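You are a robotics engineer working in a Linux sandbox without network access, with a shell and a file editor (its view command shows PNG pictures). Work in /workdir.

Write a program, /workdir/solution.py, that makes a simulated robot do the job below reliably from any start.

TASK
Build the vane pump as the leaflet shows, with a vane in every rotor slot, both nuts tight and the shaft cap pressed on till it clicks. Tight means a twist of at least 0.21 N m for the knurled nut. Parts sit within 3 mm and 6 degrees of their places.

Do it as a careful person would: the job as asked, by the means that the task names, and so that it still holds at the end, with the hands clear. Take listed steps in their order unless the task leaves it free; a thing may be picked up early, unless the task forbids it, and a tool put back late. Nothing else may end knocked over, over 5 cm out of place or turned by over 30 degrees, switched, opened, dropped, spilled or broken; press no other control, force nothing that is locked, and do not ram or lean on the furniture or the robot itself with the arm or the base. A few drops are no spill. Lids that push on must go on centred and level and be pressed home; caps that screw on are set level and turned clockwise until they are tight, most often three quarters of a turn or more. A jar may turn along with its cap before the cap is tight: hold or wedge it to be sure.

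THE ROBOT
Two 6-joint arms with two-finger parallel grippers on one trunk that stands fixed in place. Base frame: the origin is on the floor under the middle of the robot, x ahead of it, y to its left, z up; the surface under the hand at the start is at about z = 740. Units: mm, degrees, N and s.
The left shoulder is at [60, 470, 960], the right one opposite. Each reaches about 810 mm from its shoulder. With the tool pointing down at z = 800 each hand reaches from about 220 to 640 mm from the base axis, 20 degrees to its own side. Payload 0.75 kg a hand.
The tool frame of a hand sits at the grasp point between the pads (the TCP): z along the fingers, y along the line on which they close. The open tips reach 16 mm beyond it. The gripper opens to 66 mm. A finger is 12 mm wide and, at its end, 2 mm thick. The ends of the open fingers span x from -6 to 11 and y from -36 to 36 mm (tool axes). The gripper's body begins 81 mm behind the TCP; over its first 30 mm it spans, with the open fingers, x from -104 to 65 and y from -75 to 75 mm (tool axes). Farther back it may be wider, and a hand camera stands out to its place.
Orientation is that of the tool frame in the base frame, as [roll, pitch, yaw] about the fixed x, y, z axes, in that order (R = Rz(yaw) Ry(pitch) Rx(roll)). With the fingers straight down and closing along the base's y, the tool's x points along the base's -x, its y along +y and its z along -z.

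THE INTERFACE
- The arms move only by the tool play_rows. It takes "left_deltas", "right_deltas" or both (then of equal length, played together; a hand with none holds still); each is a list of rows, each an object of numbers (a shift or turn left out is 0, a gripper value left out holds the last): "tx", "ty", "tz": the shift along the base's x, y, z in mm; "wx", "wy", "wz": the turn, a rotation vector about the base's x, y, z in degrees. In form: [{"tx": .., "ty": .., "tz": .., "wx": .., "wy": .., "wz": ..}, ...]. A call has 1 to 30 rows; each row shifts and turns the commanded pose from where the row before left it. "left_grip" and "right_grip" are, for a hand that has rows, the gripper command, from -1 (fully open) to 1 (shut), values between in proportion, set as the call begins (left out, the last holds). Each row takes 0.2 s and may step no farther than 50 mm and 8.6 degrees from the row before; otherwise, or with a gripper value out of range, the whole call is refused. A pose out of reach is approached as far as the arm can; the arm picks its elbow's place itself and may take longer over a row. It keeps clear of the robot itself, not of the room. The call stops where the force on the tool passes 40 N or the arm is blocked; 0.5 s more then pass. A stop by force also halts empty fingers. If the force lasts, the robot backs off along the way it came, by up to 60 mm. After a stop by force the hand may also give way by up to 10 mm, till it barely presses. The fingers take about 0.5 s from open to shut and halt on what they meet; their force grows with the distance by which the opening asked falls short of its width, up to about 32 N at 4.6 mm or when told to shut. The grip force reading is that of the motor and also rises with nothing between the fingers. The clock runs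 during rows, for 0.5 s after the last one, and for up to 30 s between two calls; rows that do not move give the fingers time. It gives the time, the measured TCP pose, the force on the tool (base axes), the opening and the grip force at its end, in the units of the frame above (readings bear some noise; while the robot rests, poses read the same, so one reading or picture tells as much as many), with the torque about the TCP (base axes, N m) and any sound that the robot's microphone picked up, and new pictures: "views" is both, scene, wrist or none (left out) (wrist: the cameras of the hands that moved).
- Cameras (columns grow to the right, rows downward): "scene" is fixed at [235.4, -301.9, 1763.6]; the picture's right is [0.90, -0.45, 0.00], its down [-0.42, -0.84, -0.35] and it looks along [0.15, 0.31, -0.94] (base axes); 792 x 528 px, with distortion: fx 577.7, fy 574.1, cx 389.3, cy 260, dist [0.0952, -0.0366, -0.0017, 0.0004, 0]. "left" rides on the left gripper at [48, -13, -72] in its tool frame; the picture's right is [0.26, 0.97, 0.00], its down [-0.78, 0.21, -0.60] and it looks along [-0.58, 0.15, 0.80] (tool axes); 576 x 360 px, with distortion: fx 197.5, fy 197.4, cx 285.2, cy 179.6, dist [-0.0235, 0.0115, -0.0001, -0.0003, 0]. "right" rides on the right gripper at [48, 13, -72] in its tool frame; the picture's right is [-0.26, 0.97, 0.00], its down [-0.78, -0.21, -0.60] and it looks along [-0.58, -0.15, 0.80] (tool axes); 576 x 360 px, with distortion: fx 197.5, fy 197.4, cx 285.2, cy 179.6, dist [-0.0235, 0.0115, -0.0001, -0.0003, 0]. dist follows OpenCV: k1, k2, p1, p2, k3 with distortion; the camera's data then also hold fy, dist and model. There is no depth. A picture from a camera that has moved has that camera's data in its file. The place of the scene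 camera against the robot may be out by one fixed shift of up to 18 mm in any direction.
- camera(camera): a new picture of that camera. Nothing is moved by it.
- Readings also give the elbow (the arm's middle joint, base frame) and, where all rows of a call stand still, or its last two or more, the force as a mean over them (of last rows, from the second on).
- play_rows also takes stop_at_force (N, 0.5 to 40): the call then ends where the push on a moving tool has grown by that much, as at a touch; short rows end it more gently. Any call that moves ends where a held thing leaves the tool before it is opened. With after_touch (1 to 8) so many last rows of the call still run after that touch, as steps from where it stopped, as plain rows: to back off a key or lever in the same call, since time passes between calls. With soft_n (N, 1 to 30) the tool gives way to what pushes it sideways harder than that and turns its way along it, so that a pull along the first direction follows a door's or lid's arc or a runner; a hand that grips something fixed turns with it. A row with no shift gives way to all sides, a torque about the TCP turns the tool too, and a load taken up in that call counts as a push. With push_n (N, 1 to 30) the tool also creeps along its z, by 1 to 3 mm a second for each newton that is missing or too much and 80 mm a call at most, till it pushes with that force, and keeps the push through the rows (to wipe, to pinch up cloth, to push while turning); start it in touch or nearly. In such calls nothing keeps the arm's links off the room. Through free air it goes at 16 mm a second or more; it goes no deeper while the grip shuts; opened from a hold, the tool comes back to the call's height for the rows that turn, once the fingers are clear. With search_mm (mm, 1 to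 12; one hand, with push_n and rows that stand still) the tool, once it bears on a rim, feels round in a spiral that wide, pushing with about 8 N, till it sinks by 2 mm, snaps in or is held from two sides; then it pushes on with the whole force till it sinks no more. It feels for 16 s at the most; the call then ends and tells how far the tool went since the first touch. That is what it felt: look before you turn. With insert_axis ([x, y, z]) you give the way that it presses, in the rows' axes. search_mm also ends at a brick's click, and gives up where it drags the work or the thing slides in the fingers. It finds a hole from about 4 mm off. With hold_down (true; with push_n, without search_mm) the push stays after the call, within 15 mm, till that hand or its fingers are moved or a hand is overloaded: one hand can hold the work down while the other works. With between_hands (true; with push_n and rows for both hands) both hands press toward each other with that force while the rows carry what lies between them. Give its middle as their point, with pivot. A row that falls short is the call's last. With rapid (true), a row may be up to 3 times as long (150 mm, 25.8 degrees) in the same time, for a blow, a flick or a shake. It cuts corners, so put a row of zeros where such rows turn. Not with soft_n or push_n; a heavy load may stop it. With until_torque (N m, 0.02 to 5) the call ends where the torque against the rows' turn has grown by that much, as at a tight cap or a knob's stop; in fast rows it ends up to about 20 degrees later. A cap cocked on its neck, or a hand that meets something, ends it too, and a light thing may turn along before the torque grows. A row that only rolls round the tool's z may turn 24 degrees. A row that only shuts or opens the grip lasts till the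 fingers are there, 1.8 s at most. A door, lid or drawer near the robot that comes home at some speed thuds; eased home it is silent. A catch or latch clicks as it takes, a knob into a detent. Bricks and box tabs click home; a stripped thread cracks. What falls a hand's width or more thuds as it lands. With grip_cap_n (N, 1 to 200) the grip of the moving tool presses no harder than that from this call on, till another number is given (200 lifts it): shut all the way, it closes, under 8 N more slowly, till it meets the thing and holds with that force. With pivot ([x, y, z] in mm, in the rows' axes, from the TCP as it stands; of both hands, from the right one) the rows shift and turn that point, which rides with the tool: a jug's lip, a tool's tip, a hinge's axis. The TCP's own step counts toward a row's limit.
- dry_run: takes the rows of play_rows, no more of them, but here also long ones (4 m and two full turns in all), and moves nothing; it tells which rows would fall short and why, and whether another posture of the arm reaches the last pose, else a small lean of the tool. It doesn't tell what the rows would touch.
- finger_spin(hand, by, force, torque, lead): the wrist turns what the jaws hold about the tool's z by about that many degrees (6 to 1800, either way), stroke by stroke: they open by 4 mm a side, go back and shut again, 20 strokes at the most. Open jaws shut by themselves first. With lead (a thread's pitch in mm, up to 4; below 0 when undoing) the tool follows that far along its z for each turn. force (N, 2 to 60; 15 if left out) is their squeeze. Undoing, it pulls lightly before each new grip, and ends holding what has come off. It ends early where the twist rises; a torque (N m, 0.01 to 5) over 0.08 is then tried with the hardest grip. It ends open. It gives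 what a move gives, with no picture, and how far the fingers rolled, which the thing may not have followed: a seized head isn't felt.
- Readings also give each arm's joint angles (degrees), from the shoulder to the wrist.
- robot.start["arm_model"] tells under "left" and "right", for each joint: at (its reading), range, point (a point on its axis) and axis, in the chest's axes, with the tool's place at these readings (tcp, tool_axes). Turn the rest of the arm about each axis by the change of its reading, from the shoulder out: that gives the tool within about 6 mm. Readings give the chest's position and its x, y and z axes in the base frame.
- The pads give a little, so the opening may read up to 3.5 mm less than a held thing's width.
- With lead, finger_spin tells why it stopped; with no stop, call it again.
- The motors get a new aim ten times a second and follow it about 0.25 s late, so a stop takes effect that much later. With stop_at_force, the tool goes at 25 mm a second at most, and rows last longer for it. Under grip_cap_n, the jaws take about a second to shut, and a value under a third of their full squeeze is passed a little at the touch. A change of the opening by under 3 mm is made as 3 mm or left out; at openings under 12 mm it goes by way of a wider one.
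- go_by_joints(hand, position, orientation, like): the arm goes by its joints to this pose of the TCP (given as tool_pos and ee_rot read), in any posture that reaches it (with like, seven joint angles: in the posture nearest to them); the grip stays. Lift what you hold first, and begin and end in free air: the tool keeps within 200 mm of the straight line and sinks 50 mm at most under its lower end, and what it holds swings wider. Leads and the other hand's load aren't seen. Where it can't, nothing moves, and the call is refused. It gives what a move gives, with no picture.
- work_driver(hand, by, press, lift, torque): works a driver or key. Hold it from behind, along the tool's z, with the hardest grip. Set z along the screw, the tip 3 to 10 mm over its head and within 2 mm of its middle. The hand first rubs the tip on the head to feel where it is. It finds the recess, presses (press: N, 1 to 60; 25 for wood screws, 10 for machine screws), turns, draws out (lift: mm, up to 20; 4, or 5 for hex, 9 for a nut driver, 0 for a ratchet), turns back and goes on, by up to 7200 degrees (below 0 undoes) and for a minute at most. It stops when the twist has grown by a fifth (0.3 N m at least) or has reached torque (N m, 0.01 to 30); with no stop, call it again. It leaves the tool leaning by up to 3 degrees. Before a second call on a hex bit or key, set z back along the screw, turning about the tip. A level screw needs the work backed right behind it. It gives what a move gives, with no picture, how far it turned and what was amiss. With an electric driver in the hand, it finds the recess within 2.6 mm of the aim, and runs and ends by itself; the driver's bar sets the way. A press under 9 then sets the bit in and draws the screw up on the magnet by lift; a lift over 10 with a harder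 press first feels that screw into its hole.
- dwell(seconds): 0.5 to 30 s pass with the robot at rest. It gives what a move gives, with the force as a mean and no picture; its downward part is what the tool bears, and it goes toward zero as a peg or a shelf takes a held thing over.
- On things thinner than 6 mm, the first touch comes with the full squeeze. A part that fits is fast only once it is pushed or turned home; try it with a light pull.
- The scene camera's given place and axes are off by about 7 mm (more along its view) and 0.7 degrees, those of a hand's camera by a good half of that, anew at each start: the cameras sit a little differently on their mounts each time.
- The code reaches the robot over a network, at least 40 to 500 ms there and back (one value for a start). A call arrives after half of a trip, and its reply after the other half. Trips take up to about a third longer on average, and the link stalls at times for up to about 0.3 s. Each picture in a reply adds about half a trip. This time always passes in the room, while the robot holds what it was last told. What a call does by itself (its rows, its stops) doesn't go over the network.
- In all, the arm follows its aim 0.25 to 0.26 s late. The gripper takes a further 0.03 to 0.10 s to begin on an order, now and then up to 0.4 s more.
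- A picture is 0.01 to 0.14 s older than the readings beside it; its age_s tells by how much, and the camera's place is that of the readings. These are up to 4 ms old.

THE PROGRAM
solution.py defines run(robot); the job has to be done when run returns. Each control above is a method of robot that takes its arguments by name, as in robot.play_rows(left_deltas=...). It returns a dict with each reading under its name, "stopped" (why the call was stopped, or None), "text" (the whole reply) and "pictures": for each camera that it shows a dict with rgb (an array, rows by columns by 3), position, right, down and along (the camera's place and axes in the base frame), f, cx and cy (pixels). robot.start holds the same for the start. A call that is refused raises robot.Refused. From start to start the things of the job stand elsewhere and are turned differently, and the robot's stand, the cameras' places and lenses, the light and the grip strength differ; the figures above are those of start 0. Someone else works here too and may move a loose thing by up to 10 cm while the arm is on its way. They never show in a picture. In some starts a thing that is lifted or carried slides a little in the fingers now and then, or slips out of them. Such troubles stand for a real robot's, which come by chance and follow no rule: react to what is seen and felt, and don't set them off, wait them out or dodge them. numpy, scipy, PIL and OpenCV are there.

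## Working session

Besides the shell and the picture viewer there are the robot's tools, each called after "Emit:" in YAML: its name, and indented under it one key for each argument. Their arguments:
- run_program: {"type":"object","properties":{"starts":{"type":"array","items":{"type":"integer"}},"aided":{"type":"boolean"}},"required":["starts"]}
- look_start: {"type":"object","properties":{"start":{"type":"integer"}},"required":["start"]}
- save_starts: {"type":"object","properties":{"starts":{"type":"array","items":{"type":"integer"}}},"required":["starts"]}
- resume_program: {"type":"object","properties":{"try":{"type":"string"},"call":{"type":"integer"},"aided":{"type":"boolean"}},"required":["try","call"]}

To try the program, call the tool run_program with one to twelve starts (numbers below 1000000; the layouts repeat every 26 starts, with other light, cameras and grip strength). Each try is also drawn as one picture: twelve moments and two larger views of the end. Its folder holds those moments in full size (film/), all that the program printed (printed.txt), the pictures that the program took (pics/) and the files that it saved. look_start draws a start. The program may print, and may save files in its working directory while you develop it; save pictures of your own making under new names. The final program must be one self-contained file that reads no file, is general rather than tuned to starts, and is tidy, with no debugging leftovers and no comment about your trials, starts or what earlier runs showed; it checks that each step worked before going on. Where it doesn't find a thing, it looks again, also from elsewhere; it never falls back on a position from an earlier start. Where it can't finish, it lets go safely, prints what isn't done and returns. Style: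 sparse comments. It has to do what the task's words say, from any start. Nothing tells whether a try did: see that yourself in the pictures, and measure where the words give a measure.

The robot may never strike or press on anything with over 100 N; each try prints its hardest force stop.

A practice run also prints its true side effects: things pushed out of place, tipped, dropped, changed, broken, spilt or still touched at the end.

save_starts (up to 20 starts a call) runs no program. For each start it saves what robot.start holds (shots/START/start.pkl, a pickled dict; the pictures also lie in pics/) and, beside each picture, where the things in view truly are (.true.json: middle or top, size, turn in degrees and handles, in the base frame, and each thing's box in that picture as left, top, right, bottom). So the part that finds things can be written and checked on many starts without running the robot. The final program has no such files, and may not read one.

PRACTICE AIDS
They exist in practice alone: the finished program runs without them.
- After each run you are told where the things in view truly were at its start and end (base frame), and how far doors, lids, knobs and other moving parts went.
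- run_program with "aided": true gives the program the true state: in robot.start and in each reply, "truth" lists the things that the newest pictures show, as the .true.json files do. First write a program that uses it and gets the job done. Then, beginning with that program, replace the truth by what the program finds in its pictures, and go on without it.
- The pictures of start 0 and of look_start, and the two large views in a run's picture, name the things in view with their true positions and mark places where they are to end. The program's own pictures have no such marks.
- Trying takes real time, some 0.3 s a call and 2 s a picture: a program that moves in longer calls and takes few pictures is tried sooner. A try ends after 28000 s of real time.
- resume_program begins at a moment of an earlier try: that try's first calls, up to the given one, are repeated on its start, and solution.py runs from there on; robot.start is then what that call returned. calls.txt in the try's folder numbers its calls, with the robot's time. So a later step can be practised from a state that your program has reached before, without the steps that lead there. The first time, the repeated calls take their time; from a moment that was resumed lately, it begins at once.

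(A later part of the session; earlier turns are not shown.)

```bash
cd /workdir && cat src/j_hands.py
```

```text
# ---------------------------------------------------------------- picking and fitting

Plan = collections.namedtuple('Plan', 'cost arm hold grip seat', defaults=(np.inf, None, None, None, None))
EASY = 1.3
HOVER = 28.0
PROBES = (0, 2, -2, 3.5, -3.5, 0, 1, -1)


@dataclasses.dataclass(eq=False)
class Seat:
    """Where a thing belongs, on a parent or on the table.

    entries are the heights above it at which the thing meets something; it is let go at the height end.
    It comes down from the side that drift points to. ways are its choices of price, lean and end."""
    parent: Thing
    M: np.ndarray
    entries: tuple = (0,)
    end: float = 0.0
    drift: tuple = (0, 0, 0)
    lean: tuple = (0, 0, 0)
    ways: tuple = ()

    def pose(self, height=0.0):
        shift = UP * height + np.multiply(self.drift, max(height - self.entries[0] - 4, 0))
        return (self.parent.pose() if self.parent else np.eye(4)) @ moved(self.M, np.r_[shift, self.lean])

    def turned(self, M):
        return dataclasses.replace(self, M=self.M @ M)

    def choices(self):
        return [(price, dataclasses.replace(self, lean=lean, end=end)) for price, lean, end in self.ways] or [(0, self)]

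    def offset(self, thing):
        """How a thing lies against the seat: shift and turn in the axes of a level seat."""
        M = inv(self.parent.pose()) @ thing.pose() if self.parent else thing.pose()
        return local_delta(self.M, moved(M, -np.r_[0, 0, 0, self.lean]))

    def holds(self, thing, height=2.8):
        """Whether a thing is in line with the seat and at most a height above it."""
        off = self.offset(thing)
        return thing.known and norm(off[:2]) < 3.5 and -4 < off[2] < height


def approach_way(pose):
    """The direction nearest to straight up that keeps a thing midway between the fingers."""
    way = UP - pose[:3, 1] * pose[2, 1]
    return way / norm(way)


def pairing(pick, place, hold):
    """Cost of each grip at the pick, with the best like side for it at the place."""
    barred = np.where((TILTS < hold.tilts[0]) | (TILTS > hold.tilts[1]), np.inf, 0)
    return pick + place.min(-3, keepdims=True) + np.maximum(10 - TILTS, 0) / 60 + barred + hold.price


class Fitter(Cell):
    def __init__(self, robot):
        super().__init__(robot)
        self.seats, self.begun, self.shunned = {}, {}, collections.Counter()

    def pick_costs(self, arm, thing, pose, hold, more=Body()):
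        """Costs by skew, like side, azimuth and tilt; more is something else that is in the way."""
        grips, room = grip_poses(thing.kind, hold), self.room(thing) + more
        return np.array([price + pose_costs(arm.name, pose @ skew @ grips, 45 * UP, thing.kind.weight, room,
                                            hold.wide, hold.width)
                         for price, skew in skews(thing.kind, hold)])

    def place_costs(self, arm, kind, seat, hold, room):
        """Costs by the seat's choice, like side, azimuth and tilt."""
        return np.array([price + pose_costs(arm.name, way.pose(way.end) @ grip_poses(kind, hold),
                                            (way.pose(way.entries[0] + HOVER) - way.pose(way.end))[:3, 3], kind.weight,
                                            room, hold.width - 1, hold.loose) for price, way in seat.choices()])

    def places(self, thing, seat):
        """The costs of putting a thing on a seat, by arm and hold."""
        room = self.room(thing)
        return {(arm, hold): self.place_costs(arm, thing.kind, seat, hold, room) + self.shunned[thing, arm, hold]
                for arm in self.arms.values() for hold in thing.kind.holds
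                if (not hold.spare if seat.parent else hold.suits(thing.pose()))}

    def plan(self, thing, seat, places=None, pose=None, former=Plan()):
        """How a thing is best taken from pose to its seat, which is turned to suit the grip."""
        kind, best, pose = thing.kind, Plan(), thing.pose() if pose is None else pose
        for (arm, hold), place in (places or self.places(thing, seat)).items():
            if place.min() + hold.price >= best.cost + 0.3 or not hold.suits(pose):
                continue
            cost = pairing(self.pick_costs(arm, thing, pose, hold), place.min(0), hold)
            grips = grip_poses(kind, hold)
            askew = np.array([skew @ grips for _, skew in skews(kind, hold)])
            if former.arm is arm:
                cost -= 0.3 * (np.abs(askew - former.grip).max((-2, -1)) < 1e-6)
            i = np.unravel_index(cost.argmin(), cost.shape)
            if cost[i] < best.cost:
                way, side = np.unravel_index(place[..., i[2], i[3]].argmin(), place.shape[:2])
                turned = seat.choices()[way][1].turned(grips[side, i[2], i[3]] @ inv(grips[i[1:]]))
                best = Plan(cost[i], arm, hold, askew[i], turned)
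        return best

    def free_spots(self, thing, rest, period):
        """Poses for a thing in a rest on free parts of the table, and how cramped each is."""
        points = np.array(grid(range(280, 601, 40), range(-400, 401, 40), [TABLE]), float)
        reach = xf(rest, thing.kind.shape.skin)[:, 0].max()
        gaps = np.min([s.distance(points + UP * 8) for s in self.room(thing).solids], 0) - reach
        yaws = range(0, period or 1, 20)
        return (np.array([flat(*p, yaw) @ rest for p in points[gaps > 22] for yaw in yaws]),
                np.repeat(crowding(gaps[gaps > 22], 22, 110), len(yaws)))

    def layover(self, thing, rest, seat, places):
        """The cost of changing the grip at a free spot of the table, and that spot."""
        kind = thing.kind
        spots, cramped = self.free_spots(thing, rest, kind.period if tilt_of(rest) < 45 else 360)
        legs = np.full((2, len(spots)), np.inf)
        for arm, hold in itertools.product(self.arms.values(), kind.holds):
            first, second = hold.suits(thing.pose()), (arm, hold) in places and hold.suits(rest)
            clear = above_ground(kind, hold, rest)
            if clear.any() and (first or second):
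                there = np.full((len(spots), *clear.shape), np.inf, np.float32)
                grips = grip_poses(kind, hold)[clear]
                there[:, clear] = pose_costs(arm.name, spots[:, None] @ grips, 45 * UP, kind.weight)
                if first:
                    pick = self.pick_costs(arm, thing, thing.pose(), hold).min(0)
                    legs[0] = np.minimum(legs[0], pairing(pick, there, hold).min((1, 2, 3)))
                if second:
                    legs[1] = np.minimum(legs[1], pairing(there, places[arm, hold].min(0), hold).min((1, 2, 3)))
        hoped, best = legs.sum(0), (np.inf, None)
        for i in np.argsort(hoped + 0.7 * cramped + norm(spots[:, :3, 3] - thing.middle(), axis=1) / 2000)[:90:3]:
            if hoped[i] < best[0] - 0.25:
                spot = Seat(None, spots[i])
                cost = self.plan(thing, spot).cost + self.plan(thing, seat, places, spots[i]).cost
                best = min(best, (cost, spot), key=lambda b: b[0])
        return best

    def over(self, thing, grip, height):
        pose = thing.pose() @ grip
        return shifted(pose, approach_way(pose) * height)

    def confirm(self, arm, thing):
        self.look([arm], thing)
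        if thing.score < 0.38:
            thing.unsettle(1.5, 0, 0, 2)
            arm.hand.loosen()
            thing.size = 0.0
            if not self.world.observe(self.views[arm], arm.hand.camera, [thing], 0.48):
                raise Trouble(f'the {thing.kind.name} is not where it was')

    def reach_round(self, arm, thing, grip, clear):
        """Lowers the open fingers round a thing, starting over whenever one of them lands on it."""
        for _ in range(3):
            self.confirm(arm, thing)
            arm.line(self.over(thing, grip, clear - 3), 3)
            arm.trim(self.over(thing, grip, clear - 3), across=1.2, height=3)
            arm.line(self.over(thing, grip, 1.5), 5, free=False)
            self.look([arm], thing)
            arm.trim(self.over(thing, grip, 0.5), across=1.3, tries=2, free=False)
            if (arm.pose() - self.over(thing, grip, 0))[2, 3] < 3.5:
                return True
            arm.line(self.over(thing, grip, clear + 3), 4, free=False)
            thing.unsettle(1.5, 0, 0, 1.5)
        return False

    def grasp(self, thing, seat, places=None):
        """Takes hold of a thing for its seat: the arm, and the seat turned to suit the grip."""
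        kind, plan, root, places = thing.kind, Plan(), thing.root(), places or self.places(thing, seat)
        for _ in range(4):
            former, plan = plan, self.plan(thing, seat, places, former=plan)
            _, arm, hold, grip, turned = plan
            if not arm:
                raise Trouble(f'no hand can take the {kind.name} to its place')
            clear = kind.depth(hold) + 6
            back = self.over(thing, grip, clear + 10) @ flat(8, 0, -35)
            if former.arm is arm and norm(delta(arm.pose(), back)) < 25:
                break
            self.travel(arm, back)
            if root is not self.base:
                root.unsettle(2.1, *np.multiply(LEANS.get(root.kind, (0, 0)), 0.7), 1)
            self.confirm(arm, thing)
            if not self.identify(arm, thing):
                raise Trouble(f'the {kind.name} is not the plate that lies there')
        self.make_room(arm, [self.over(thing, grip, h) for h in (0, 40)])
        arm.line(self.over(thing, grip, clear), 10, wait=1, **arm.fingers(hold.wide))
        arrived = self.reach_round(arm, thing, grip, clear)
        if arrived and hold.height < 1:
            arm.line(self.over(thing, grip, -2), 2, free=False)
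        if arrived:
            arm.grip(0, 4)
        if not arrived or not arm.spans(hold.width):
            arm.grip(hold.wide)
            self.shunned.update({(thing, arm, h): 0.5 for h in (kind.holds if not arrived else [hold])})
            raise Trouble(f'the fingers missed the {kind.name}')
        arm.take_up(thing, hold)
        self.look([arm])
        return arm, turned

    def pick(self, thing, seat, places=None):
        arm, seat = self.grasp(thing, seat, places)
        self.begun.pop(thing, None)
        arm.line(raised(arm.pose(), 40), 8)
        self.see_load([arm])
        return arm, seat

    def see_load(self, eyes, *focus, jolt=1.0):
        """Looks, and checks that the first of the hands still has its load."""
        arm = eyes[0]
        if not arm.spans(arm.hold.width):
            raise Trouble(f'the {arm.load.kind.name} has slipped from the fingers')
        self.look(eyes, *focus, jolt=jolt)

    def topple(self, plate):
        """Pushes a plate that stands on its long edge over onto its foot, and finds it again."""
        push = -45 * plate.pose()[:3, 2] * (1, 1, 0)
        starts = flat(*(plate.middle() - 0.6 * push)[:2], TABLE) @ pinches(SWEEP, 46).reshape(-1, 4, 4)
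        costs = {arm: pose_costs(arm.name, starts, 35 * UP, 0, self.room(), 0, 0)
                 + pose_costs(arm.name, frame(push) @ starts, 35 * UP, 0, self.room(plate), 0, 0)
                 for arm in self.arms.values()}
        arm = min(costs, key=lambda a: costs[a].min())
        if costs[arm].min() == np.inf:
            raise Trouble(f'no hand can lay the {plate.kind.name} flat')
        start = starts[costs[arm].argmin()]
        self.travel(arm, raised(start, 35))
        arm.grip(0, 4)
        for shift in (0 * push, push, push + 35 * UP):
            arm.line(shifted(start, shift), 5, free=False)
        arm.grip(OPEN)
        plate.put(None, shifted(plate.pose(), push), np.zeros(6))
        self.locate(plate)

    def lay_handy(self, thing, seat, places, anyway=False):
        """Moves a thing to a free spot of the table if one grip will not take it to its seat."""
        kind, slender = thing.kind, thing.kind in SLENDER
        if not thing.known or (self.plan(thing, seat, places).cost > EASY and thing.root() is thing
                               and not self.borne_out(thing)):
            self.locate(thing)
        if kind in PLATES and abs(thing.pose()[2, 1]) > 0.8:
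            self.topple(thing)
        for relaid in range(2):
            cost = np.inf if anyway else self.plan(thing, seat, places).cost
            detour, spot = (np.inf, None) if slender or cost <= EASY else self.layover(thing, UPRIGHT, seat, places)
            log('direct %.1f detour %.1f' % (cost, detour))
            if relaid or tilt_of(thing.pose()) < 45 or min(cost, detour) < 7:
                break
            upright = {(arm, hold): np.where(above_ground(kind, hold, UPRIGHT), 0, np.inf)[None]
                       for arm in self.arms.values() for hold in kind.holds}
            price, side = self.layover(thing, kind.rests[1], seat, places if slender else upright)
            log('relay %.1f' % price)
            if not side or price > min(cost, detour) + 3:
                break
            self.set_down(*self.pick(thing, side))
        if detour + (1.0 if kind is VANE else 0.6) < cost:
            self.set_down(*self.pick(thing, spot))

    def fetch(self, thing, seat):
        places = self.places(thing, seat)
        self.lay_handy(thing, seat, places)
        return self.pick(thing, seat, places)

    def watch(self, worker, target, poses):
        """Brings the other hand's camera to where it sees target from another side than the worker's does."""
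        arm = self.other(worker)
        views = np.r_[arm.pose()[None], viewpoints(arm.name, target, (135, 175, 230), (12, 25, 40, 55))]
        eyes = views[:, :3, 3] + views[:, :3, :3] @ CAMERA[arm.name][:3, 3]
        rays = (eyes - target) / norm(eyes - target, axis=1)[:, None]
        own = xf(poses[0], CAMERA[worker.name][:3, 3]) - target
        q = inverse(arm.name, views)
        cost = (strain(q) + 1.5 * (rays[:, :2] @ own[:2] / norm(own[:2])) ** 2 + norm(eyes - target, axis=1) / 150
                + 0.8 * (rays[:, 2] - 0.45) ** 2 + np.nan_to_num(np.abs(q - arm.hand.joints())).max(1) / 500)
        C = xf(inv(arm.hand.camera.pose()), target)
        cost[0] += -0.25 if abs(C[0]) < 0.7 * C[2] and -0.6 * C[2] < C[1] < 0.15 * C[2] else np.inf
        busy = sum((arm_body(worker, pose) for pose in poses), self.room())
        screens = hand_body(worker.hand.opening, None, poses[0], 1.5).solids + self.room().solids
        fingers, lens = hand_body(arm.hand.opening, grow=3).solids[:4], CAMERA[arm.name][:3, 3]
        r = min(worker.load.kind.high[0], 20) if worker.load else 10
        marks = target + np.array(grid((-r, r), (-r, r), (3, 10, 18)))
        order = np.argsort(cost)[:min((cost < np.inf).sum(), 260)]
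        if len(order):
            cost[order] += 2 * crowding(hand_body(arm.hand.opening).clearance(views[order], busy), 8, 25)
        for i in order:
            cost[i] += 3 * (hidden(screens, eyes[i], marks) | hidden(fingers, lens, xf(inv(views[i]), marks))).mean()
        for i in sorted(order, key=lambda i: cost[i])[:4]:
            if cost[i] < np.inf and (i == 0 or self.go(arm, views[i])):
                return [worker, arm]
        self.make_room(worker, poses)
        return [worker]

    def above(self, arm, seat, height):
        """Tool pose that has the load at a height above its seat."""
        return seat.pose(height) @ inv(arm.load.M)

    def aim_at(self, seat, height, eyes):
        arm = eyes[0]
        for _ in range(3):
            off = seat.offset(arm.load)
            if norm(off[:2]) < 0.7 and norm(off[3:]) < 0.43 * arm.load.kind.slant and abs(off[2] - height) < 2:
                break
            arm.trim(self.above(arm, seat, height), arm.load.M[:3, 3], 0.7, 2, 2)
            self.see_load(eyes, seat.parent)

    def line_up(self, arm, seat, later=()):
        """Brings the load to above where it enters, and returns its hand and the one that watches."""
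        entry = seat.entries[0]
        self.travel(arm, self.above(arm, seat, entry + HOVER))
        self.see_load([arm], seat.parent)
        poses = [self.above(arm, seat, h) for h in (entry + 3, seat.end, entry + 40)]
        eyes = self.watch(arm, seat.pose(entry)[:3, 3], poses + list(later))
        self.begun[arm.load] = seat
        self.see_load(eyes, seat.parent)
        for height, step in ((11, 8), (4, 3)):
            arm.line(self.above(arm, seat, entry + height), step)
            self.see_load(eyes, seat.parent)
        self.aim_at(seat, entry + 3, eyes)
        return eyes

    def probes(self, thing, seat):
        """The seat, shifted to and fro along the line on which the thing's place over it is least sure."""
        M, A = self.world.relative(seat.parent, thing)
        J = M[:2, :3] @ A[:3]
        spreads, ways = np.linalg.eigh(J @ self.world.P @ J.T)
        way = np.r_[ways[:, 1], 0] * np.clip(2 * np.sqrt(spreads[1]), 0.6, 1)
        log('   probes %.2f' % np.sqrt(spreads[1]), S(way))
        return (dataclasses.replace(seat, M=shifted(seat.M, way * shift)) for shift in PROBES)

    def lower(self, seat, eyes):
        """Works the load down to where it is let go, backing off wherever it catches."""
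        arm, stalls, tries, slack, probes = eyes[0], 0, 0, 0.0, None
        thing = arm.load
        off = seat.offset(thing)
        while off[2] > seat.end + 1:
            height = off[2]
            ahead = max([e for e in seat.entries if e < height + 4], default=-np.inf)
            step = 4.5 if height < ahead + 4 else min(max(height - ahead - 2, 4.5), 14)
            start, goal = (self.above(arm, seat, h - slack) for h in (height, max(height - step, seat.end - 2)))
            twist = 0.6 * stalls * bool(thing.kind.period)
            arm.sway(start, goal, thing.M[:3, 3], 0.8 + 0.5 * stalls, twist, step / 6.5)
            if seat.parent is self.rotor:
                self.rotor.doubt((0.05, 0.05, 0, 0, 0, 1))
            self.see_load(eyes, seat.parent, jolt=3)
            off = seat.offset(thing)
            log('   off', S(off))
            stalls, slack = (stalls + 1, min(slack + 2.5, 7.5)) if height - off[2] < 1.2 else (0, slack / 2)
            perched = norm(off[:2]) > 1.2 and any(abs(off[2] - e) < 2 for e in seat.entries)
            askew = norm(off[3:5]) > thing.kind.slant
            grace = 1 if not stalls else 1.5 if seat.end > 15 else 2.8
            if off[2] < seat.end + grace and not perched and (seat.end > 0 or not askew):
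                break
            if stalls > (0 if perched else 2) or askew:
                stalls, tries, slack = 0, tries + 1, slack / 3
                if tries > len(PROBES):
                    raise Trouble(f'the {thing.kind.name} does not go in')
                if thing.kind in SMALL and off[2] > seat.entries[0] - 2.5 and not perched:
                    probes = probes or self.probes(thing, seat)
                    seat = next(probes)
                back = min(off[2] + 5 + 4 * askew * (tries - 1), max(off[2], seat.entries[0]) + 5)
                arm.line(self.above(arm, seat, back), 3, free=False)
                self.see_load(eyes, seat.parent, jolt=3)
                self.aim_at(seat, back - 1, eyes)
                off = seat.offset(thing)

    def release(self, arm, opening):
        arm.drop()
        arm.relax()
        arm.grip(opening)

    def flush(self, vane, eyes):
        """Whether a steep view has a vane's colour in its slot and none round about; None without such a view."""
        marks = grid((-3, 0, 3), [0], [0]) + grid((-3, 1, 5), (-5.5, 5.5), [0]) + grid((-9, 11.5), [0], [0])
        points = xf(vane.pose() @ flat(z=22.4), marks)
        for arm in eyes:
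            view, camera = self.views[arm], arm.hand.camera
            C, ray = xf(inv(camera.pose()), points), camera.pose()[:3, 3] - points[1]
            shown = view.shows(C) & ~hidden(self.world.solids_but(camera, VANE, RING, ROTOR), np.zeros(3), C)
            if ray[2] > 0.5 * norm(ray) and norm(ray) < 200 and shown[:3].sum() > 1 and shown[3:].sum() > 4:
                brown = view.sample(view.likeness('brown'), C) > 0.8
                log('   flush', arm.name, shown * 1, brown * 1)
                return brown[:3][shown[:3]].mean() > 0.6 and (brown & shown)[3:].sum() < 2
        return None

    def on_seat(self, thing, seat, eyes):
        """Whether the latest pictures, or more of them, have a thing on its seat."""
        if seat.parent is not self.rotor:
            return thing.score > 0.35 and seat.holds(thing) and norm(seat.offset(thing)[3:5]) < 2.5
        for arms in itertools.chain([eyes], ([arm] for arm in self.looks_round(seat.pose(22)[:3, 3], 125, self.base))):
            thing.M = seat.M
            if self.flush(thing, arms):
                return True
        return False

    def let_go(self, seat, eyes):
        """Leaves the load on its seat, and checks that it is there."""
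        arm = eyes[0]
        thing, hold, seat = arm.load, arm.hold, dataclasses.replace(seat, lean=(0, 0, 0))
        left = inv(seat.parent.pose()) @ thing.pose()
        self.release(arm, hold.loose)
        thing.put(seat.parent, seat.M, (0.3, 0.3, 1.5, 0.7, 0.7, 1.5 * thing.oriented()))
        try:
            arm.line(raised(arm.pose(), thing.kind.depth(hold) + 25), 8)
            self.look(eyes, thing)
            log('   seated', S(seat.offset(thing)), '%.2f' % thing.score, true_of(thing.kind.name, thing.middle()))
            if not self.on_seat(thing, seat, eyes):
                raise Trouble(f'the {thing.kind.name} is not on its seat')
        except Trouble:
            thing.put(seat.parent, left, IN_PLACE)
            raise
        self.fix(thing, seat)

    def fix(self, thing, seat):
        self.begun.pop(thing, None)
        thing.put(seat.parent, seat.M @ flat(yaw=seat.offset(thing)[5]), [0.2] * 5 + [0.7 * thing.oriented()])

    def put_in(self, arm, seat):
        eyes = self.line_up(arm, seat)
        self.lower(seat, eyes)
        self.let_go(seat, eyes)

    def set_down(self, arm, spot):
        thing, hold = arm.load, arm.hold
        self.make_room(arm, [self.above(arm, spot, 0)])
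        self.travel(arm, self.above(arm, spot, 35))
        self.see_load([arm])
        for height in (8, 3, -2, -4):
            arm.line(self.above(arm, spot, height), 4, free=height > 5)
            if height < 0 and (thing.middle() - xf(spot.pose(height + 3), thing.kind.middle))[2] > 0:
                break
        thing.put(None, thing.kind.level(thing.pose(), TABLE), np.zeros(6))
        thing.unsettle(3, *FIRM, 3)
        thing.fell = True
        self.release(arm, hold.wide)
        arm.line(raised(arm.pose(), thing.kind.depth(hold) + 35), 8)
        self.confirm(arm, thing)

    def threaded(self, thing):
        """Whether a thing has entered its seat so far that it stays there when it is let go."""
        return thing in self.begun and self.begun[thing].holds(thing, self.begun[thing].entries[0] - 4)

    def fit(self, thing, seat):
        """Takes a thing to its seat; a plate that has stuck on its way down is worked on from there."""
        if thing.root() is self.base and thing not in self.begun and norm((thing.pose() - seat.pose())[:3, 3]) < 3:
            return
        if seat.entries[0] < 32 or not self.threaded(thing):
            return self.put_in(*self.fetch(thing, seat))
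        seat = self.begun[thing]
        arm, _ = self.grasp(thing, seat)
        eyes = self.watch(arm, thing.middle(), [arm.pose(), self.above(arm, seat, seat.end), raised(arm.pose(), 40)])
        self.lower(seat, eyes)
        self.let_go(seat, eyes)

    def holes(self, thing):
        """The free places in the tray and in the pump body that take a thing."""
        holes = [Seat(self.tray, M, (26 - M[2, 3],), 3) for kind, M in TRAY_PLACES if kind is thing.kind]
        holes += [seat for part, seat in self.seats.items() if part is thing or part.kind is thing.kind is PIN]
        return [hole for hole in holes if not any(hole.holds(t) for t in self.world.known() if t is not thing)]

    def put_away(self, arm):
        """Leaves the load wherever that is easiest: a slender one in a hole, others on the table."""
        thing, hold, room, slender = arm.load, arm.hold, self.room(), arm.load.kind in SLENDER
        self.shunned[thing, arm, hold] += 0.7
        self.begun.pop(thing, None)
        spots, cramped = self.free_spots(thing, hold.rest, 360)
        spots[:, 2, 3] -= min(hand_body(hold.wide).clearance(spots[:1] @ inv(thing.M), Body())[0], 0)
        poses = spots @ inv(thing.M)
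        easy = np.argsort(pose_costs(arm.name, poses, 45 * UP, arm.weight) + cramped)[:200]
        costs = cramped[easy] + pose_costs(arm.name, poses[easy], 45 * UP, arm.weight, room, hold.width, hold.wide)
        choices = [(costs[i] + 5 * slender, Seat(None, spots[easy[i]])) for i in np.argsort(costs)[:12:4]]
        for hole in self.holes(thing) * slender:
            seats = [hole.turned(flat(yaw=yaw)) for yaw in range(0, 360, thing.kind.period or 10)]
            poses = np.array([self.above(arm, seat, seat.end) for seat in seats])
            costs = pose_costs(arm.name, poses, 60 * UP, arm.weight, room, hold.width, hold.loose)
            choices.append((costs.min() + 2 * (hole.parent is self.base), seats[costs.argmin()]))
        for cost, seat in sorted(choices, key=lambda c: c[0]):
            if cost < np.inf and self.go(arm, self.above(arm, seat, seat.entries[0] + 35)):
                return (self.put_in if seat.parent else self.set_down)(arm, seat)
        self.go_home(self.other(arm))
        raise Trouble(f'there is nowhere to leave the {thing.kind.name}')

    def free_hand(self, arm):
        """Takes a hand out of the work and leaves what it still holds in a safe place."""
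        thing = arm.load
        if thing and not arm.spans(arm.hold.width):
            thing.put(None, thing.pose(), np.zeros(6))
            thing.known, thing.fell = False, True
            arm.drop()
        elif thing and self.threaded(thing):
            parent = self.begun[thing].parent
            thing.put(parent, inv(parent.pose()) @ thing.pose(), IN_PLACE)
            self.release(arm, arm.hold.loose)
        if not arm.load and arm.asked < arm.hand.opening:
            self.release(arm, arm.hand.opening + 8)
        foot = min(thing.pose()[2, 3], arm.pose()[2, 3] - 20) if arm.load else arm.pose()[2, 3] - 16
        rise = min(BODY_TOP + 85 - foot, 85)
        clear = raised(arm.pose(), rise)
        if rise > 0 and norm((clear - self.base.pose())[:2, 3]) < 70 and arm.straight(clear) is not None:
            arm.line(clear, 5, free=False)
        if arm.load:
            self.put_away(arm)
        elif arm.hand.opening < 10:
            arm.grip(30)

    def found_in(self, thing, seat):
        """Looks whether a thing that was last over a seat has come down on it, or has stuck on its way there."""
        seat, last = dataclasses.replace(seat, lean=(0, 0, 0), drift=(0, 0, 0)), thing.pose()
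        off, sigma = seat.offset(thing), np.array([1, 1, 1.5, 3, 3, 2 * bool(thing.kind.period)])
        heights = np.arange(0, np.clip(off[2], 0, seat.entries[0] + 3) + 2, 4)
        near = norm(off[:2]) < (12 if thing.kind in (PIN, VANE) else 45)
        guesses = [(seat.parent, raised(seat.M, height), sigma * (1 if height else 0.4)) for height in heights]
        scores, thing.known = np.zeros((0, len(heights))), False
        for arm in self.looks_round(seat.pose(thing.kind.height)[:3, 3], 130, seat.parent) if near else ():
            scores = np.vstack([scores, 0 * heights])
            for k, guess in enumerate(guesses):
                thing.put(*guess)
                scores[-1, k] = (self.world.match(self.views[arm], arm.hand.camera, [thing]) or (None, 0.4))[1]
            log('   in', S(scores[-1], 2))
            thing.put(*guesses[0])
            if seat.parent is self.rotor and self.flush(thing, [arm]):
                self.fix(thing, seat)
                return True
            thing.known = False
        scores = scores.min(0, initial=min(len(scores), 1)) + 0.03 * (heights == 0)
        if scores.max() > (0.63 if seat.parent is self.rotor else 0.45):
            thing.put(*guesses[scores.argmax()])
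            self.look([arm], thing)
            if seat.holds(thing) and self.on_seat(thing, seat, [arm]):
                self.fix(thing, seat)
                return True
            if seat.parent is not self.rotor or not seat.holds(thing):
                return True
        thing.put(None, last, np.zeros(6))
        thing.known, thing.fell = False, True
        return False

    def recover(self, thing):
        """Frees the hands after trouble with a thing, and finds out where it is."""
        for arm in self.arms.values():
            self.free_hand(arm)
        if thing in self.begun:
            if self.found_in(thing, self.begun[thing]):
                return
            del self.begun[thing]
        elif thing.known and thing.root() is self.base and (thing.kind is not NUT or self.borne_out(thing)):
            return
        if thing.known or not any(self.found_in(thing, hole) for hole in self.holes(thing)):
            self.locate(thing)
        if not thing.parent and thing in self.seats and self.seats[thing].holds(thing):
            self.fix(thing, self.seats[thing])
```

```bash
cd /workdir && ls runs/049_start1019/film; cat my/pp.py; ls runs/049_start1019/pics | head -60 | tr '\n' ' '; sed -n 1,140p runs/049_start1019/calls.txt | tr '\n' ';'
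```

```text
00_0s.png
01_46s.png
02_115s.png
03_184s.png
04_294s.png
05_458s.png
06_732s.png
07_902s.png
08_1117s.png
09_1377s.png
10_1705s.png
11_2041s.png
import cv2,sys,numpy as np
run,cols,sc=sys.argv[1],int(sys.argv[2]),float(sys.argv[3])
ims=[]
for f in sys.argv[4:]:
    n={'l':'left','r':'right','s':'scene'}[f[-1]]
    im=cv2.resize(cv2.imread('runs/%s/pics/%03d_%s.png'%(run,int(f[:-1]),n)),(576,360))
    im=cv2.resize(im,None,fx=sc,fy=sc,interpolation=cv2.INTER_AREA);cv2.putText(im,f,(5,16),0,.5,(255,255,0),1);ims.append(im)
while len(ims)%cols: ims.append(ims[0]*0)
cv2.imwrite('my/a.png',np.vstack([np.hstack(ims[i:i+cols]) for i in range(0,len(ims),cols)]))
000_left.json 000_left.png 000_right.json 000_right.png 000_scene.json 000_scene.png 003_left.json 003_left.png 006_left.json 006_left.png 011_right.json 011_right.png 013_right.json 013_right.png 019_scene.json 019_scene.png 022_left.json 022_left.png 024_left.json 024_left.png 028_right.json 028_right.png 032_right.json 032_right.png 036_left.json 036_left.png 039_left.json 039_left.png 043_left.json 043_left.png 047_left.json 047_left.png 050_left.json 050_left.png 053_left.json 053_left.png 057_left.json 057_left.png 057_right.json 057_right.png 059_left.json 059_left.png 059_right.json 059_right.png 062_left.json 062_left.png 062_right.json 062_right.png 065_left.json 065_left.png 065_right.json 065_right.png 069_left.json 069_left.png 069_right.json 069_right.png 072_left.json 072_left.png 072_right.json 072_right.png 1 1.8 s go_by_joints;2 3.2 s play_rows;3 4.1 s play_rows;4 5.8 s play_rows;5 6.6 s play_rows;6 8.5 s play_rows;7 10.1 s go_by_joints;8 11.6 s play_rows;9 12.4 s play_rows;10 14.2 s play_rows;11 15.0 s play_rows;12 16.6 s play_rows;13 21.0 s play_rows;14 25.3 s play_rows;15 25.4 s camera;16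 30.9 s play_rows;17 31.8 s play_rows;18 34.2 s play_rows;19 35.0 s play_rows;20 39.6 s play_rows;21 40.5 s go_by_joints;22 41.3 s play_rows;23 45.7 s play_rows;24 46.5 s go_by_joints;25 47.4 s play_rows;26 59.9 s play_rows;27 64.1 s play_rows;28 64.9 s play_rows;29 67.3 s play_rows;30 68.2 s play_rows;31 69.4 s play_rows;32 70.9 s play_rows;33 71.7 s play_rows;34 72.9 s play_rows;35 73.7 s play_rows;36 75.3 s play_rows;37 76.2 s play_rows;38 78.5 s play_rows;39 79.3 s play_rows;40 84.3 s play_rows;41 85.2 s play_rows;42 90.5 s play_rows;43 91.4 s go_by_joints;44 92.2 s play_rows;45 93.7 s play_rows;46 94.5 s play_rows;47 96.1 s play_rows;48 96.9 s play_rows;49 98.5 s play_rows;50 99.6 s play_rows;51 100.4 s play_rows;52 101.8 s play_rows;53 102.8 s play_rows;54 103.6 s play_rows;55 105.1 s play_rows;56 106.1 s play_rows;57 106.9 s play_rows;58 109.2 s play_rows;59 110.0 s play_rows;60 112.4 s play_rows;61 113.2 s play_rows;62 114.7 s play_rows;63 115.5 s play_rows;64 116.9 s play_rows;65 117.7 s play_rows;66 119.2 s play_rows;67 120.2 s play_rows;68 121.0 s play_rows;69 122.5 s play_rows;70 123.5 s play_rows;71 124.3 s play_rows;72 126.8 s play_rows;73 127.6 s play_rows;74 130.1 s play_rows;75 130.9 s play_rows;76 133.3 s play_rows;77 134.2 s play_rows;78 136.6 s play_rows;79 137.4 s play_rows;80 139.6 s play_rows;81 140.4 s play_rows;82 141.4 s play_rows;83 142.9 s play_rows;84 144.7 s play_rows;85 145.5 s play_rows;86 152.9 s play_rows;87 153.7 s go_by_joints;88 154.7 s play_rows;89 157.1 s play_rows;90 157.9 s play_rows;91 159.2 s play_rows;92 160.1 s play_rows;93 161.5 s play_rows;94 162.3 s play_rows;95 163.4 s play_rows;96 165.0 s play_rows;97 165.9 s play_rows;98 168.0 s play_rows;99 168.8 s play_rows;100 173.1 s play_rows;101 173.9 s go_by_joints;102 177.5 s play_rows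;103 178.3 s play_rows;104 184.1 s play_rows;105 185.0 s go_by_joints;106 185.9 s play_rows;107 187.5 s play_rows;108 188.4 s play_rows;109 189.8 s play_rows;110 190.6 s play_rows;111 191.8 s play_rows;112 192.7 s play_rows;113 193.5 s play_rows;114 194.8 s play_rows;115 195.8 s play_rows;116 196.6 s play_rows;117 197.8 s play_rows;118 198.9 s play_rows;119 199.7 s play_rows;120 202.1 s play_rows;121 203.0 s play_rows;122 205.2 s play_rows;123 206.0 s play_rows;124 207.1 s play_rows;125 208.5 s play_rows;126 210.3 s play_rows;127 211.1 s play_rows;128 216.7 s play_rows;129 217.5 s go_by_joints;130 218.3 s play_rows;131 220.9 s play_rows;132 221.7 s play_rows;133 222.7 s play_rows;134 223.7 s play_rows;135 224.7 s play_rows;136 226.5 s play_rows;137 227.3 s play_rows;138 229.7 s play_rows;139 230.5 s play_rows;140 235.3 s play_rows;
```

```bash
cd /workdir && ls runs/049_start1019/pics/*.png | sed 's/.*\///; s/.png//' | sed -n 20,110p | tr '\n' ' '; rm -f my/a.png; python my/pp.py 049_start1019 4 0.62 57l 57r 65l 65r 72l 72r 78l 78r 84l 84r 88l 88r 2>&1 | tail -1
```

```text
057_right 059_left 059_right 062_left 062_right 065_left 065_right 069_left 069_right 072_left 072_right 075_left 075_right 077_left 077_right 079_left 079_right 082_left 082_right 085_left 085_right 089_left 089_right 091_left 091_right 094_left 094_right 096_left 096_right 098_left 098_right 1003_left 1005_left 1007_left 1010_left 1012_left 1015_left 1017_left 101_left 101_right 1020_left 1023_left 1025_left 1027_left 1030_left 1032_left 1034_left 1036_left 1038_left 1040_left 1042_left 1047_scene 1049_left 1051_left 1054_left 1057_left 1060_left 1062_left 1064_left 1066_left 1068_left 106_left 106_right 1070_left 1072_left 1074_left 1076_left 1085_left 1087_left 1089_left 1091_left 1093_left 1095_left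 1098_left 1101_left 1105_left 1107_left 110_right 1110_left 1112_left 1112_right 1114_left 1114_right 1116_left 1116_right 1119_left 1119_right 1122_left 1122_right 1124_left 1124_right 
```

```bash
cd /workdir && ls runs/049_start1019/pics/*.png | sed 's/.*\///; s/.png//; s/_left/l/; s/_right/r/; s/_scene/s/' | sort -n | sed -n 18,150p | tr '\n' ' '; rm -f my/a.png; python my/pp.py 049_start1019 4 0.62 57l 57r 69l 69r 79l 79r 85l 85r 91l 91r 98l 98r 101l 101r 106l 106r 2>&1 | tail -1
```

```text
053l 057l 057r 059l 059r 062l 062r 065l 065r 069l 069r 072l 072r 075l 075r 077l 077r 079l 079r 082l 082r 085l 085r 089l 089r 091l 091r 094l 094r 096l 096r 098l 098r 101l 101r 106l 106r 110r 112r 117r 120r 122r 127r 131l 131r 133l 133r 135l 135r 138l 138r 142l 142r 145l 145r 147l 147r 150l 150r 154l 154r 158l 160l 163l 165l 168l 173l 176l 176r 178l 178r 180l 180r 182l 182r 184l 184r 187l 187r 189l 189r 191l 191r 193l 193r 195l 195r 198l 198r 202l 202r 205r 208r 211r 214r 216r 222r 225l 225r 227l 227r 230l 230r 233l 233r 235l 235r 237l 237r 239l 239r 242l 242r 244l 244r 246l 246r 248l 248r 251l 251r 253l 253r 257l 257r 259l 259r 261l 261r 263l 263r 265l 265r 
```

View /workdir/my/a.png

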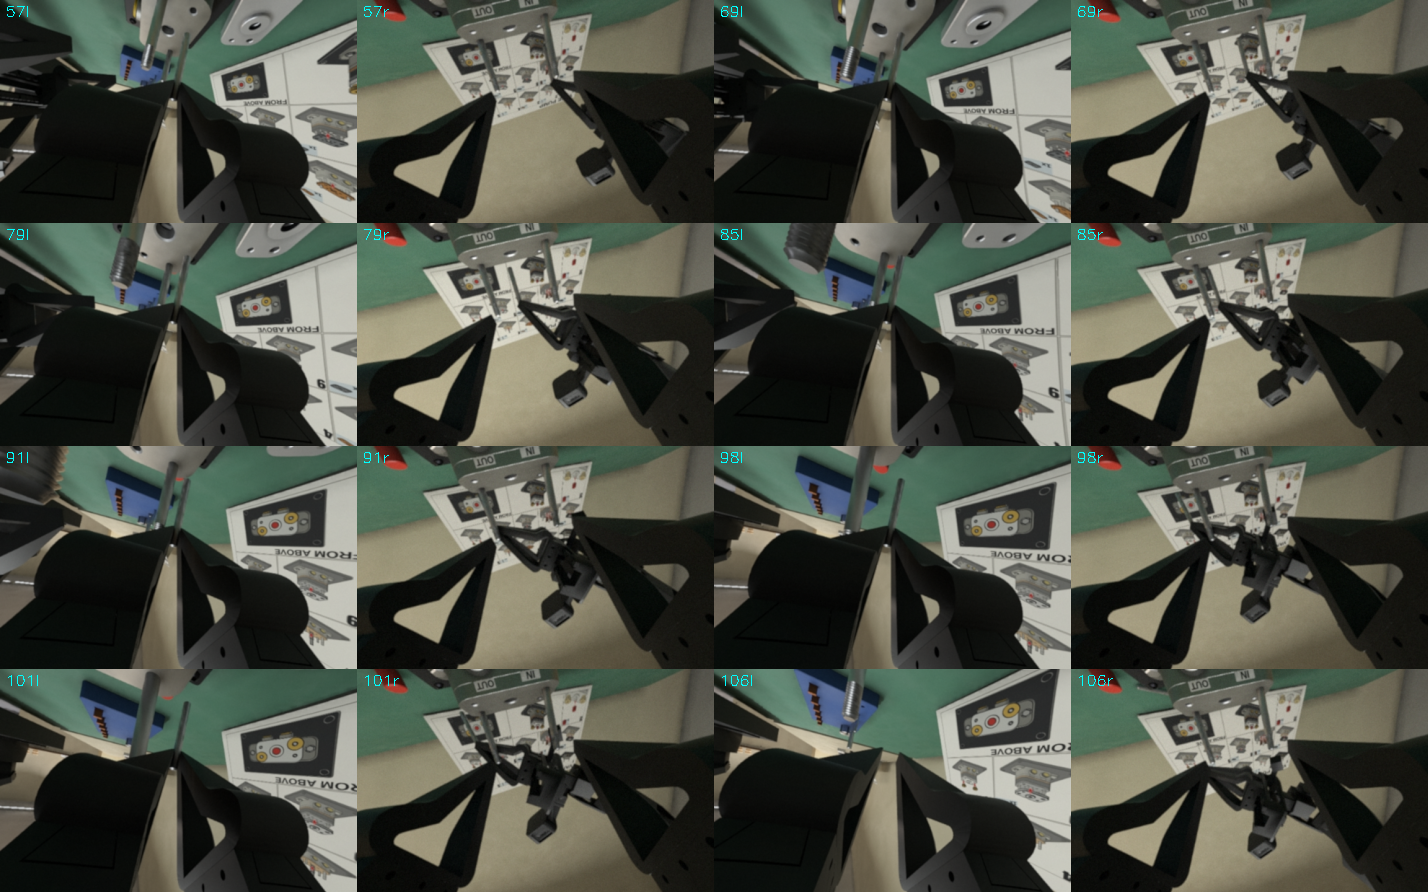

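```bash
cd /workdir && rm -f my/a.png; python my/pp.py 049_start1019 3 0.9 50l 53l 57l 59l 62l 65l 57r 62r 65r 2>&1 | tail -1; cat my/hooks.py; cat my/x4.py; cat my/tools.py
```

```text
# dev instrumentation, appended after the sources
exec(open('/workdir/my/tools.py').read())
import traceback,copy
LOG=open('log.txt','w',buffering=1)
def S(v,n=1): return '['+' '.join(('%.*f'%(n,x)).replace('-0.0','0').replace('.0','') if n==1 else '%.*f'%(n,x) for x in v)+']'
def log(*a): print('%6.1f'%NOW[0],*a,file=LOG)
NOW=[0.];CALLS=[0];LOOKS=[0];TRUTH=[None];MOVES=[];T0=time.process_time()
class Spy:
    def __init__(s,robot): s._r=robot;s.start=robot.start;s.Refused=robot.Refused
    def __getattr__(s,name):
        f=getattr(s._r,name)
        def call(**k):
            r=f(**k);CALLS[0]+=1;NOW[0]=r.get('time',NOW[0])
            if r.get('truth'): TRUTH[0]=r['truth']
            if r.get('stopped'): log('STOPPED',name,r['stopped'])
            for l in r.get('text','').split('\n'):
                if l.strip() and not l.startswith(('time:','left_','right_','chest ','truth','picture')) and 'allow a turn' not in l: log('TEXT',l[:260])
            return r
        return call
_follow=Arm.follow
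def follow(s,path,free=True,push=0.0,**o):
    o['push']=push
    q0=s.hand.q.copy();a0=s.aim.copy();err=s.hand.error().copy();lag=s.lag.copy();r=_follow(s,path,free,**o)
    goal=forward(s.name,np.array(path[-1]));d=delta(goal,forward(s.name,s.hand.q+err))
    MOVES.append((s.name,free,s.weight,q0,a0,np.array(path)-err,s.aim.copy(),s.hand.q.copy(),lag,r['stopped']))
    log(' mv',s.name[0],len(path),('' if free else 'c')+(' p%g'%o['push'] if o.get('push') else ''),S(goal[:3,3],0),'miss',S(d[:3]),'%.1f'%norm(d[3:]),'Fz %.0f'%r[s.name+'_force'][2])
    return r
Arm.follow=follow
_grip=Arm.grip
def grip(s,w,*a,**k):
    p=s.pose();r=_grip(s,w,*a,**k);log(' grip',s.name[0],w,'->',r,S(delta(p,s.pose())[:3]));return r
Arm.grip=grip
_snap=Cell.snap
def snap(c,*arms):
    r=_snap(c,*arms);c._pics=r;return r
Cell.snap=snap
def nm(t): return t.kind.name.split()[-1 if t.kind in (PIN,BASE,RING) else 0][:6]
def draw(c,arm,name,text=''):
    v=c.views[arm];w=c.world;cam=arm.hand.camera
    S=w.sights(v,cam,[t for t in w.known() if t is not c.leaflet])
    im=overlay(v,[si.project(w.relative(cam,t)[0])[0] for t,si in S.items()],size=1152,centre=v.size/2,half=288,dot=3,gamma=.75)[216:936]
    cv2.putText(im,name+' '+text,(4,20),0,.7,(0,0,0),4);cv2.putText(im,name+' '+text,(4,20),0,.7,(255,255,255),1)
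    os.makedirs('ov',exist_ok=True);cv2.imwrite(f'ov/{name}.jpg',im[:,:,::-1],[1,88])
def state(c):
    r,v,p=c.robot,c.views,getattr(c,'_pics',None);c.robot,c.views,c._pics=None,{},None
    try: return dumps(c)
    finally: c.robot,c.views,c._pics=r,v,p
import io
class _P(pickle.Pickler):
    def persistent_id(s,o):
        if isinstance(o,Kind): return 'K'+o.name
        if isinstance(o,Hold): return [('H',k.name,k.holds.index(o)) for k in globals().values() if isinstance(k,Kind) and o in k.holds][0]
        if isinstance(o,type) and o.__name__ in globals() and globals()[o.__name__] is o and o.__name__ not in ('Rotation',): return 'C'+o.__name__
    def reducer_override(s,o):
        if type(o).__name__ in globals() and globals()[type(o).__name__] is type(o) and not isinstance(o,(type,Kind)) and hasattr(o,'__dict__'): return (object.__new__,(type(o),),o.__dict__)
        return NotImplemented
class _U(pickle.Unpickler):
    def persistent_load(s,i):
        if i[0]=='H': return s.persistent_load('K'+i[1]).holds[i[2]]
        return globals()[i[1:]] if i[0]=='C' else [k for k in globals().values() if isinstance(k,Kind) and k.name==i[1:]][0]
def dumps(o):
    f=io.BytesIO();_P(f).dump(o);return f.getvalue()
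def loads(b): return _U(io.BytesIO(b)).load()
_fit=Cell.fit_view
def fit_view(c,arm,*a,**k):
    if not getattr(c,'_fresh',0): return _fit(c,arm,*a,**k)
    p=arm.pose();r=_fit(c,arm,*a,**k)
    c._note.append(f'{arm.name[0]}{S(delta(p,arm.pose())[:3])}');return r
Cell.fit_view=fit_view
_look=Cell.look
def look(c,arms,*focus,**k):
    LOOKS[0]+=1;n=LOOKS[0];c._note=[];c._fresh=0;st=state(c);c._fresh=1;t0=time.process_time()
    seen=_look(c,arms,*focus,**k);c._fresh=0
    os.makedirs('st',exist_ok=True)
    pickle.dump((st,{a.name:({**p,'rgb':cv2.imencode('.png',p['rgb'])[1]},a.hand.q,a.hand.opening) for a,p in c._pics.items()},TRUTH[0],[c.world.things.index(t) for t in focus]),open(f'st/{n:03d}.pkl','wb'))
    show=list(dict.fromkeys([t.root() for t in focus]+list(focus)+[a.load for a in c.arms.values() if a.load]))
    log('look',n,' '.join(c._note),' '.join('%s:%.2f/%d'%(nm(t),t.score,t.size) for t in show),*['held %s t%.1f inB %s'%(S(a.load.M[:3,3]),tilt_of(a.load.pose()),S(local_delta(c.base.pose(),a.load.pose())[[0,1,2,5]])) for a in c.arms.values() if a.load])
    for a in arms: draw(c,a,f'{n:03d}{a.name[0]}')
    return seen
Cell.look=look
def mark(c,name):
    os.makedirs('ck',exist_ok=True);pickle.dump((state(c),CALLS[0],LOOKS[0]),open(f'ck/{name}.pkl','wb'));log('=== checkpoint',name,'call',CALLS[0],'cpu %.0f'%(time.process_time()-T0))
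    pickle.dump(MOVES,open('moves.pkl','wb'))
def restore(path,robot):
    st,CALLS[0],LOOKS[0]=pickle.load(open(path,'rb'));c=loads(st);c.robot=robot;return c
def true_of(name,near):
    name={'vane':'pump vane','rotor':'slotted rotor','shaft':'pump shaft','nut':'knurled nut','cap':'shaft cap','cover':'pump cover','bronze plate':'bronze wear plate','steel plate':'steel port plate'}.get(name,name)
    T=[t for t in TRUTH[0] or [] if t['name']==name]
    if not T: return '-'
    t=min(T,key=lambda t:norm(np.array(t['centre'])-near));return 'TRUE %s yaw %d tilt %d'%(S(t['centre'],0),t['yaw'],t['tilt'])
START=int(os.getcwd().split('start')[-1]) if 'start' in os.getcwd() else -1

def print(*a,**k):
    import builtins
    if START<0 or 'file' in k: return builtins.print(*a,**k)
    log('PRINT',*a)
def todo(c,names=None,first=0):
    for i,(name,step,thing) in enumerate(c.steps()):
        if i>=first and (names is None or i in names):
            try: c.do(name,step,thing)
            except Exception:
                log('FAILED',name,traceback.format_exc());mark(c,'s%02d'%i);return
            mark(c,'s%02d'%i)
PLAN={}
def run(robot):
    c=Builder(Spy(robot))
    try:
        c.prepare();mark(c,'survey');todo(c,PLAN.get(START));c.withdraw()
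    except Exception: log(traceback.format_exc())
    mark(c,'end')
import glob,pickle,json,sys,time,os
np.set_printoptions(precision=2,suppress=True,linewidth=200)
def save(name,ims,cols=1):
    h=max(i.shape[0] for i in ims);w=max(i.shape[1] for i in ims)
    ims=[cv2.copyMakeBorder(np.ascontiguousarray(i),0,h-i.shape[0],0,w-i.shape[1],0) for i in ims]
    while len(ims)%cols: ims.append(np.zeros_like(ims[0]))
    cv2.imwrite(name,np.vstack([np.hstack(ims[i:i+cols]) for i in range(0,len(ims),cols)])[:,:,::-1])
def overlay(v,sets,size=480,centre=None,half=None,flip=True,text='',gamma=.8,dot=4):
    allp=np.vstack([s for s in sets if len(s)]+[np.zeros((0,2))])
    if centre is None: centre=(allp.max(0)+allp.min(0))/2 if len(allp) else v.size/2
    if half is None: half=max((allp.max(0)-allp.min(0)).max()/2+10,25) if len(allp) else 280
    sc=size/2/half*(-1 if flip else 1)
    A=np.array([[sc,0,size/2-sc*centre[0]],[0,sc,size/2-sc*centre[1]]])
    im=cv2.warpAffine((255*(v.rgb.clip(0,255)/255.)**gamma).astype(np.uint8),A,(size,size),flags=cv2.INTER_CUBIC)
    for s,col in zip(sets,[(255,0,255),(255,255,0),(0,255,255),(255,0,0),(255,128,0)]*9):
        for u in s: cv2.circle(im,tuple(((A@[u[0],u[1],1])*4).round().clip(-9999,19999).astype(int).tolist()),dot,col,-1,cv2.LINE_AA,2)
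    for k,t in enumerate(text.split('\n')):
        cv2.putText(im,t,(3,14+15*k),0,.45,(0,0,0),3);cv2.putText(im,t,(3,14+15*k),0,.45,(255,255,255),1)
    return im
def rect(v,M,z,ext=(-60,60,-40,40),sc=8,gamma=.8):
    x,y=np.meshgrid(np.arange(ext[0],ext[1],1/sc),np.arange(ext[3],ext[2],-1/sc))
    uv=v.pixels(xf(M,np.stack([x,y,x*0+z],-1))).astype(np.float32)
    im=cv2.remap((255*(v.rgb.clip(0,255)/255.)**gamma).astype(np.uint8),uv[...,0],uv[...,1],cv2.INTER_CUBIC)
    for X in range(int(np.ceil(ext[0]/10)*10),ext[1],10):
        for Y in range(int(np.ceil(ext[2]/10)*10),ext[3],10):
            cv2.circle(im,(int((X-ext[0])*sc),int((ext[3]-Y)*sc)),3 if X==Y==0 else 1,(255,0,0),-1)
    return im
def loadpic(path):
    p=json.load(open(path+'.json'));p['rgb']=cv2.imread(path+'.png')[:,:,::-1].copy();return p
def total(VM,shape,sp=.7):
    t=0;w=0
    for v,M,*scr in VM:
        s=Sight.of(v,shape,M,*scr,most=900)
        if len(s.P)>5: t+=s.score(M,sp)*s.size;w+=s.size
    return t/w
def bundle(VM,make,p,steps,iters=3,cov=np.eye(6)*100):
    for it in range(iters):
        for k,st in steps.items():
            st=st/(1+it*.7);c=p[k];xs=np.arange(-3,4)*st
            sc=[total(VM,make(**{**p,k:c+x})) for x in xs]
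            p[k]=round(float(c+xs[int(np.argmax(sc))]),2)
        if cov is not None:
            sh=make(**p);VM[:]=[(v,Sight.of(v,sh,M,*scr,most=900).settle(M,M,cov,(2,1.5,1.2,1,1)),*scr) for v,M,*scr in VM]
        print(round(total(VM,make(**p)),3),p,flush=True)
    return p
def truth(s):
    out={}
    for f in glob.glob(f'/workdir/shots/{s%26}/pics/*.true.json'):
        d=json.load(open(f));d=d if isinstance(d,list) else d.get('things',d)
        for t in d: out[(t['name'],tuple(t['centre']))]=t
    return list(out.values())
```

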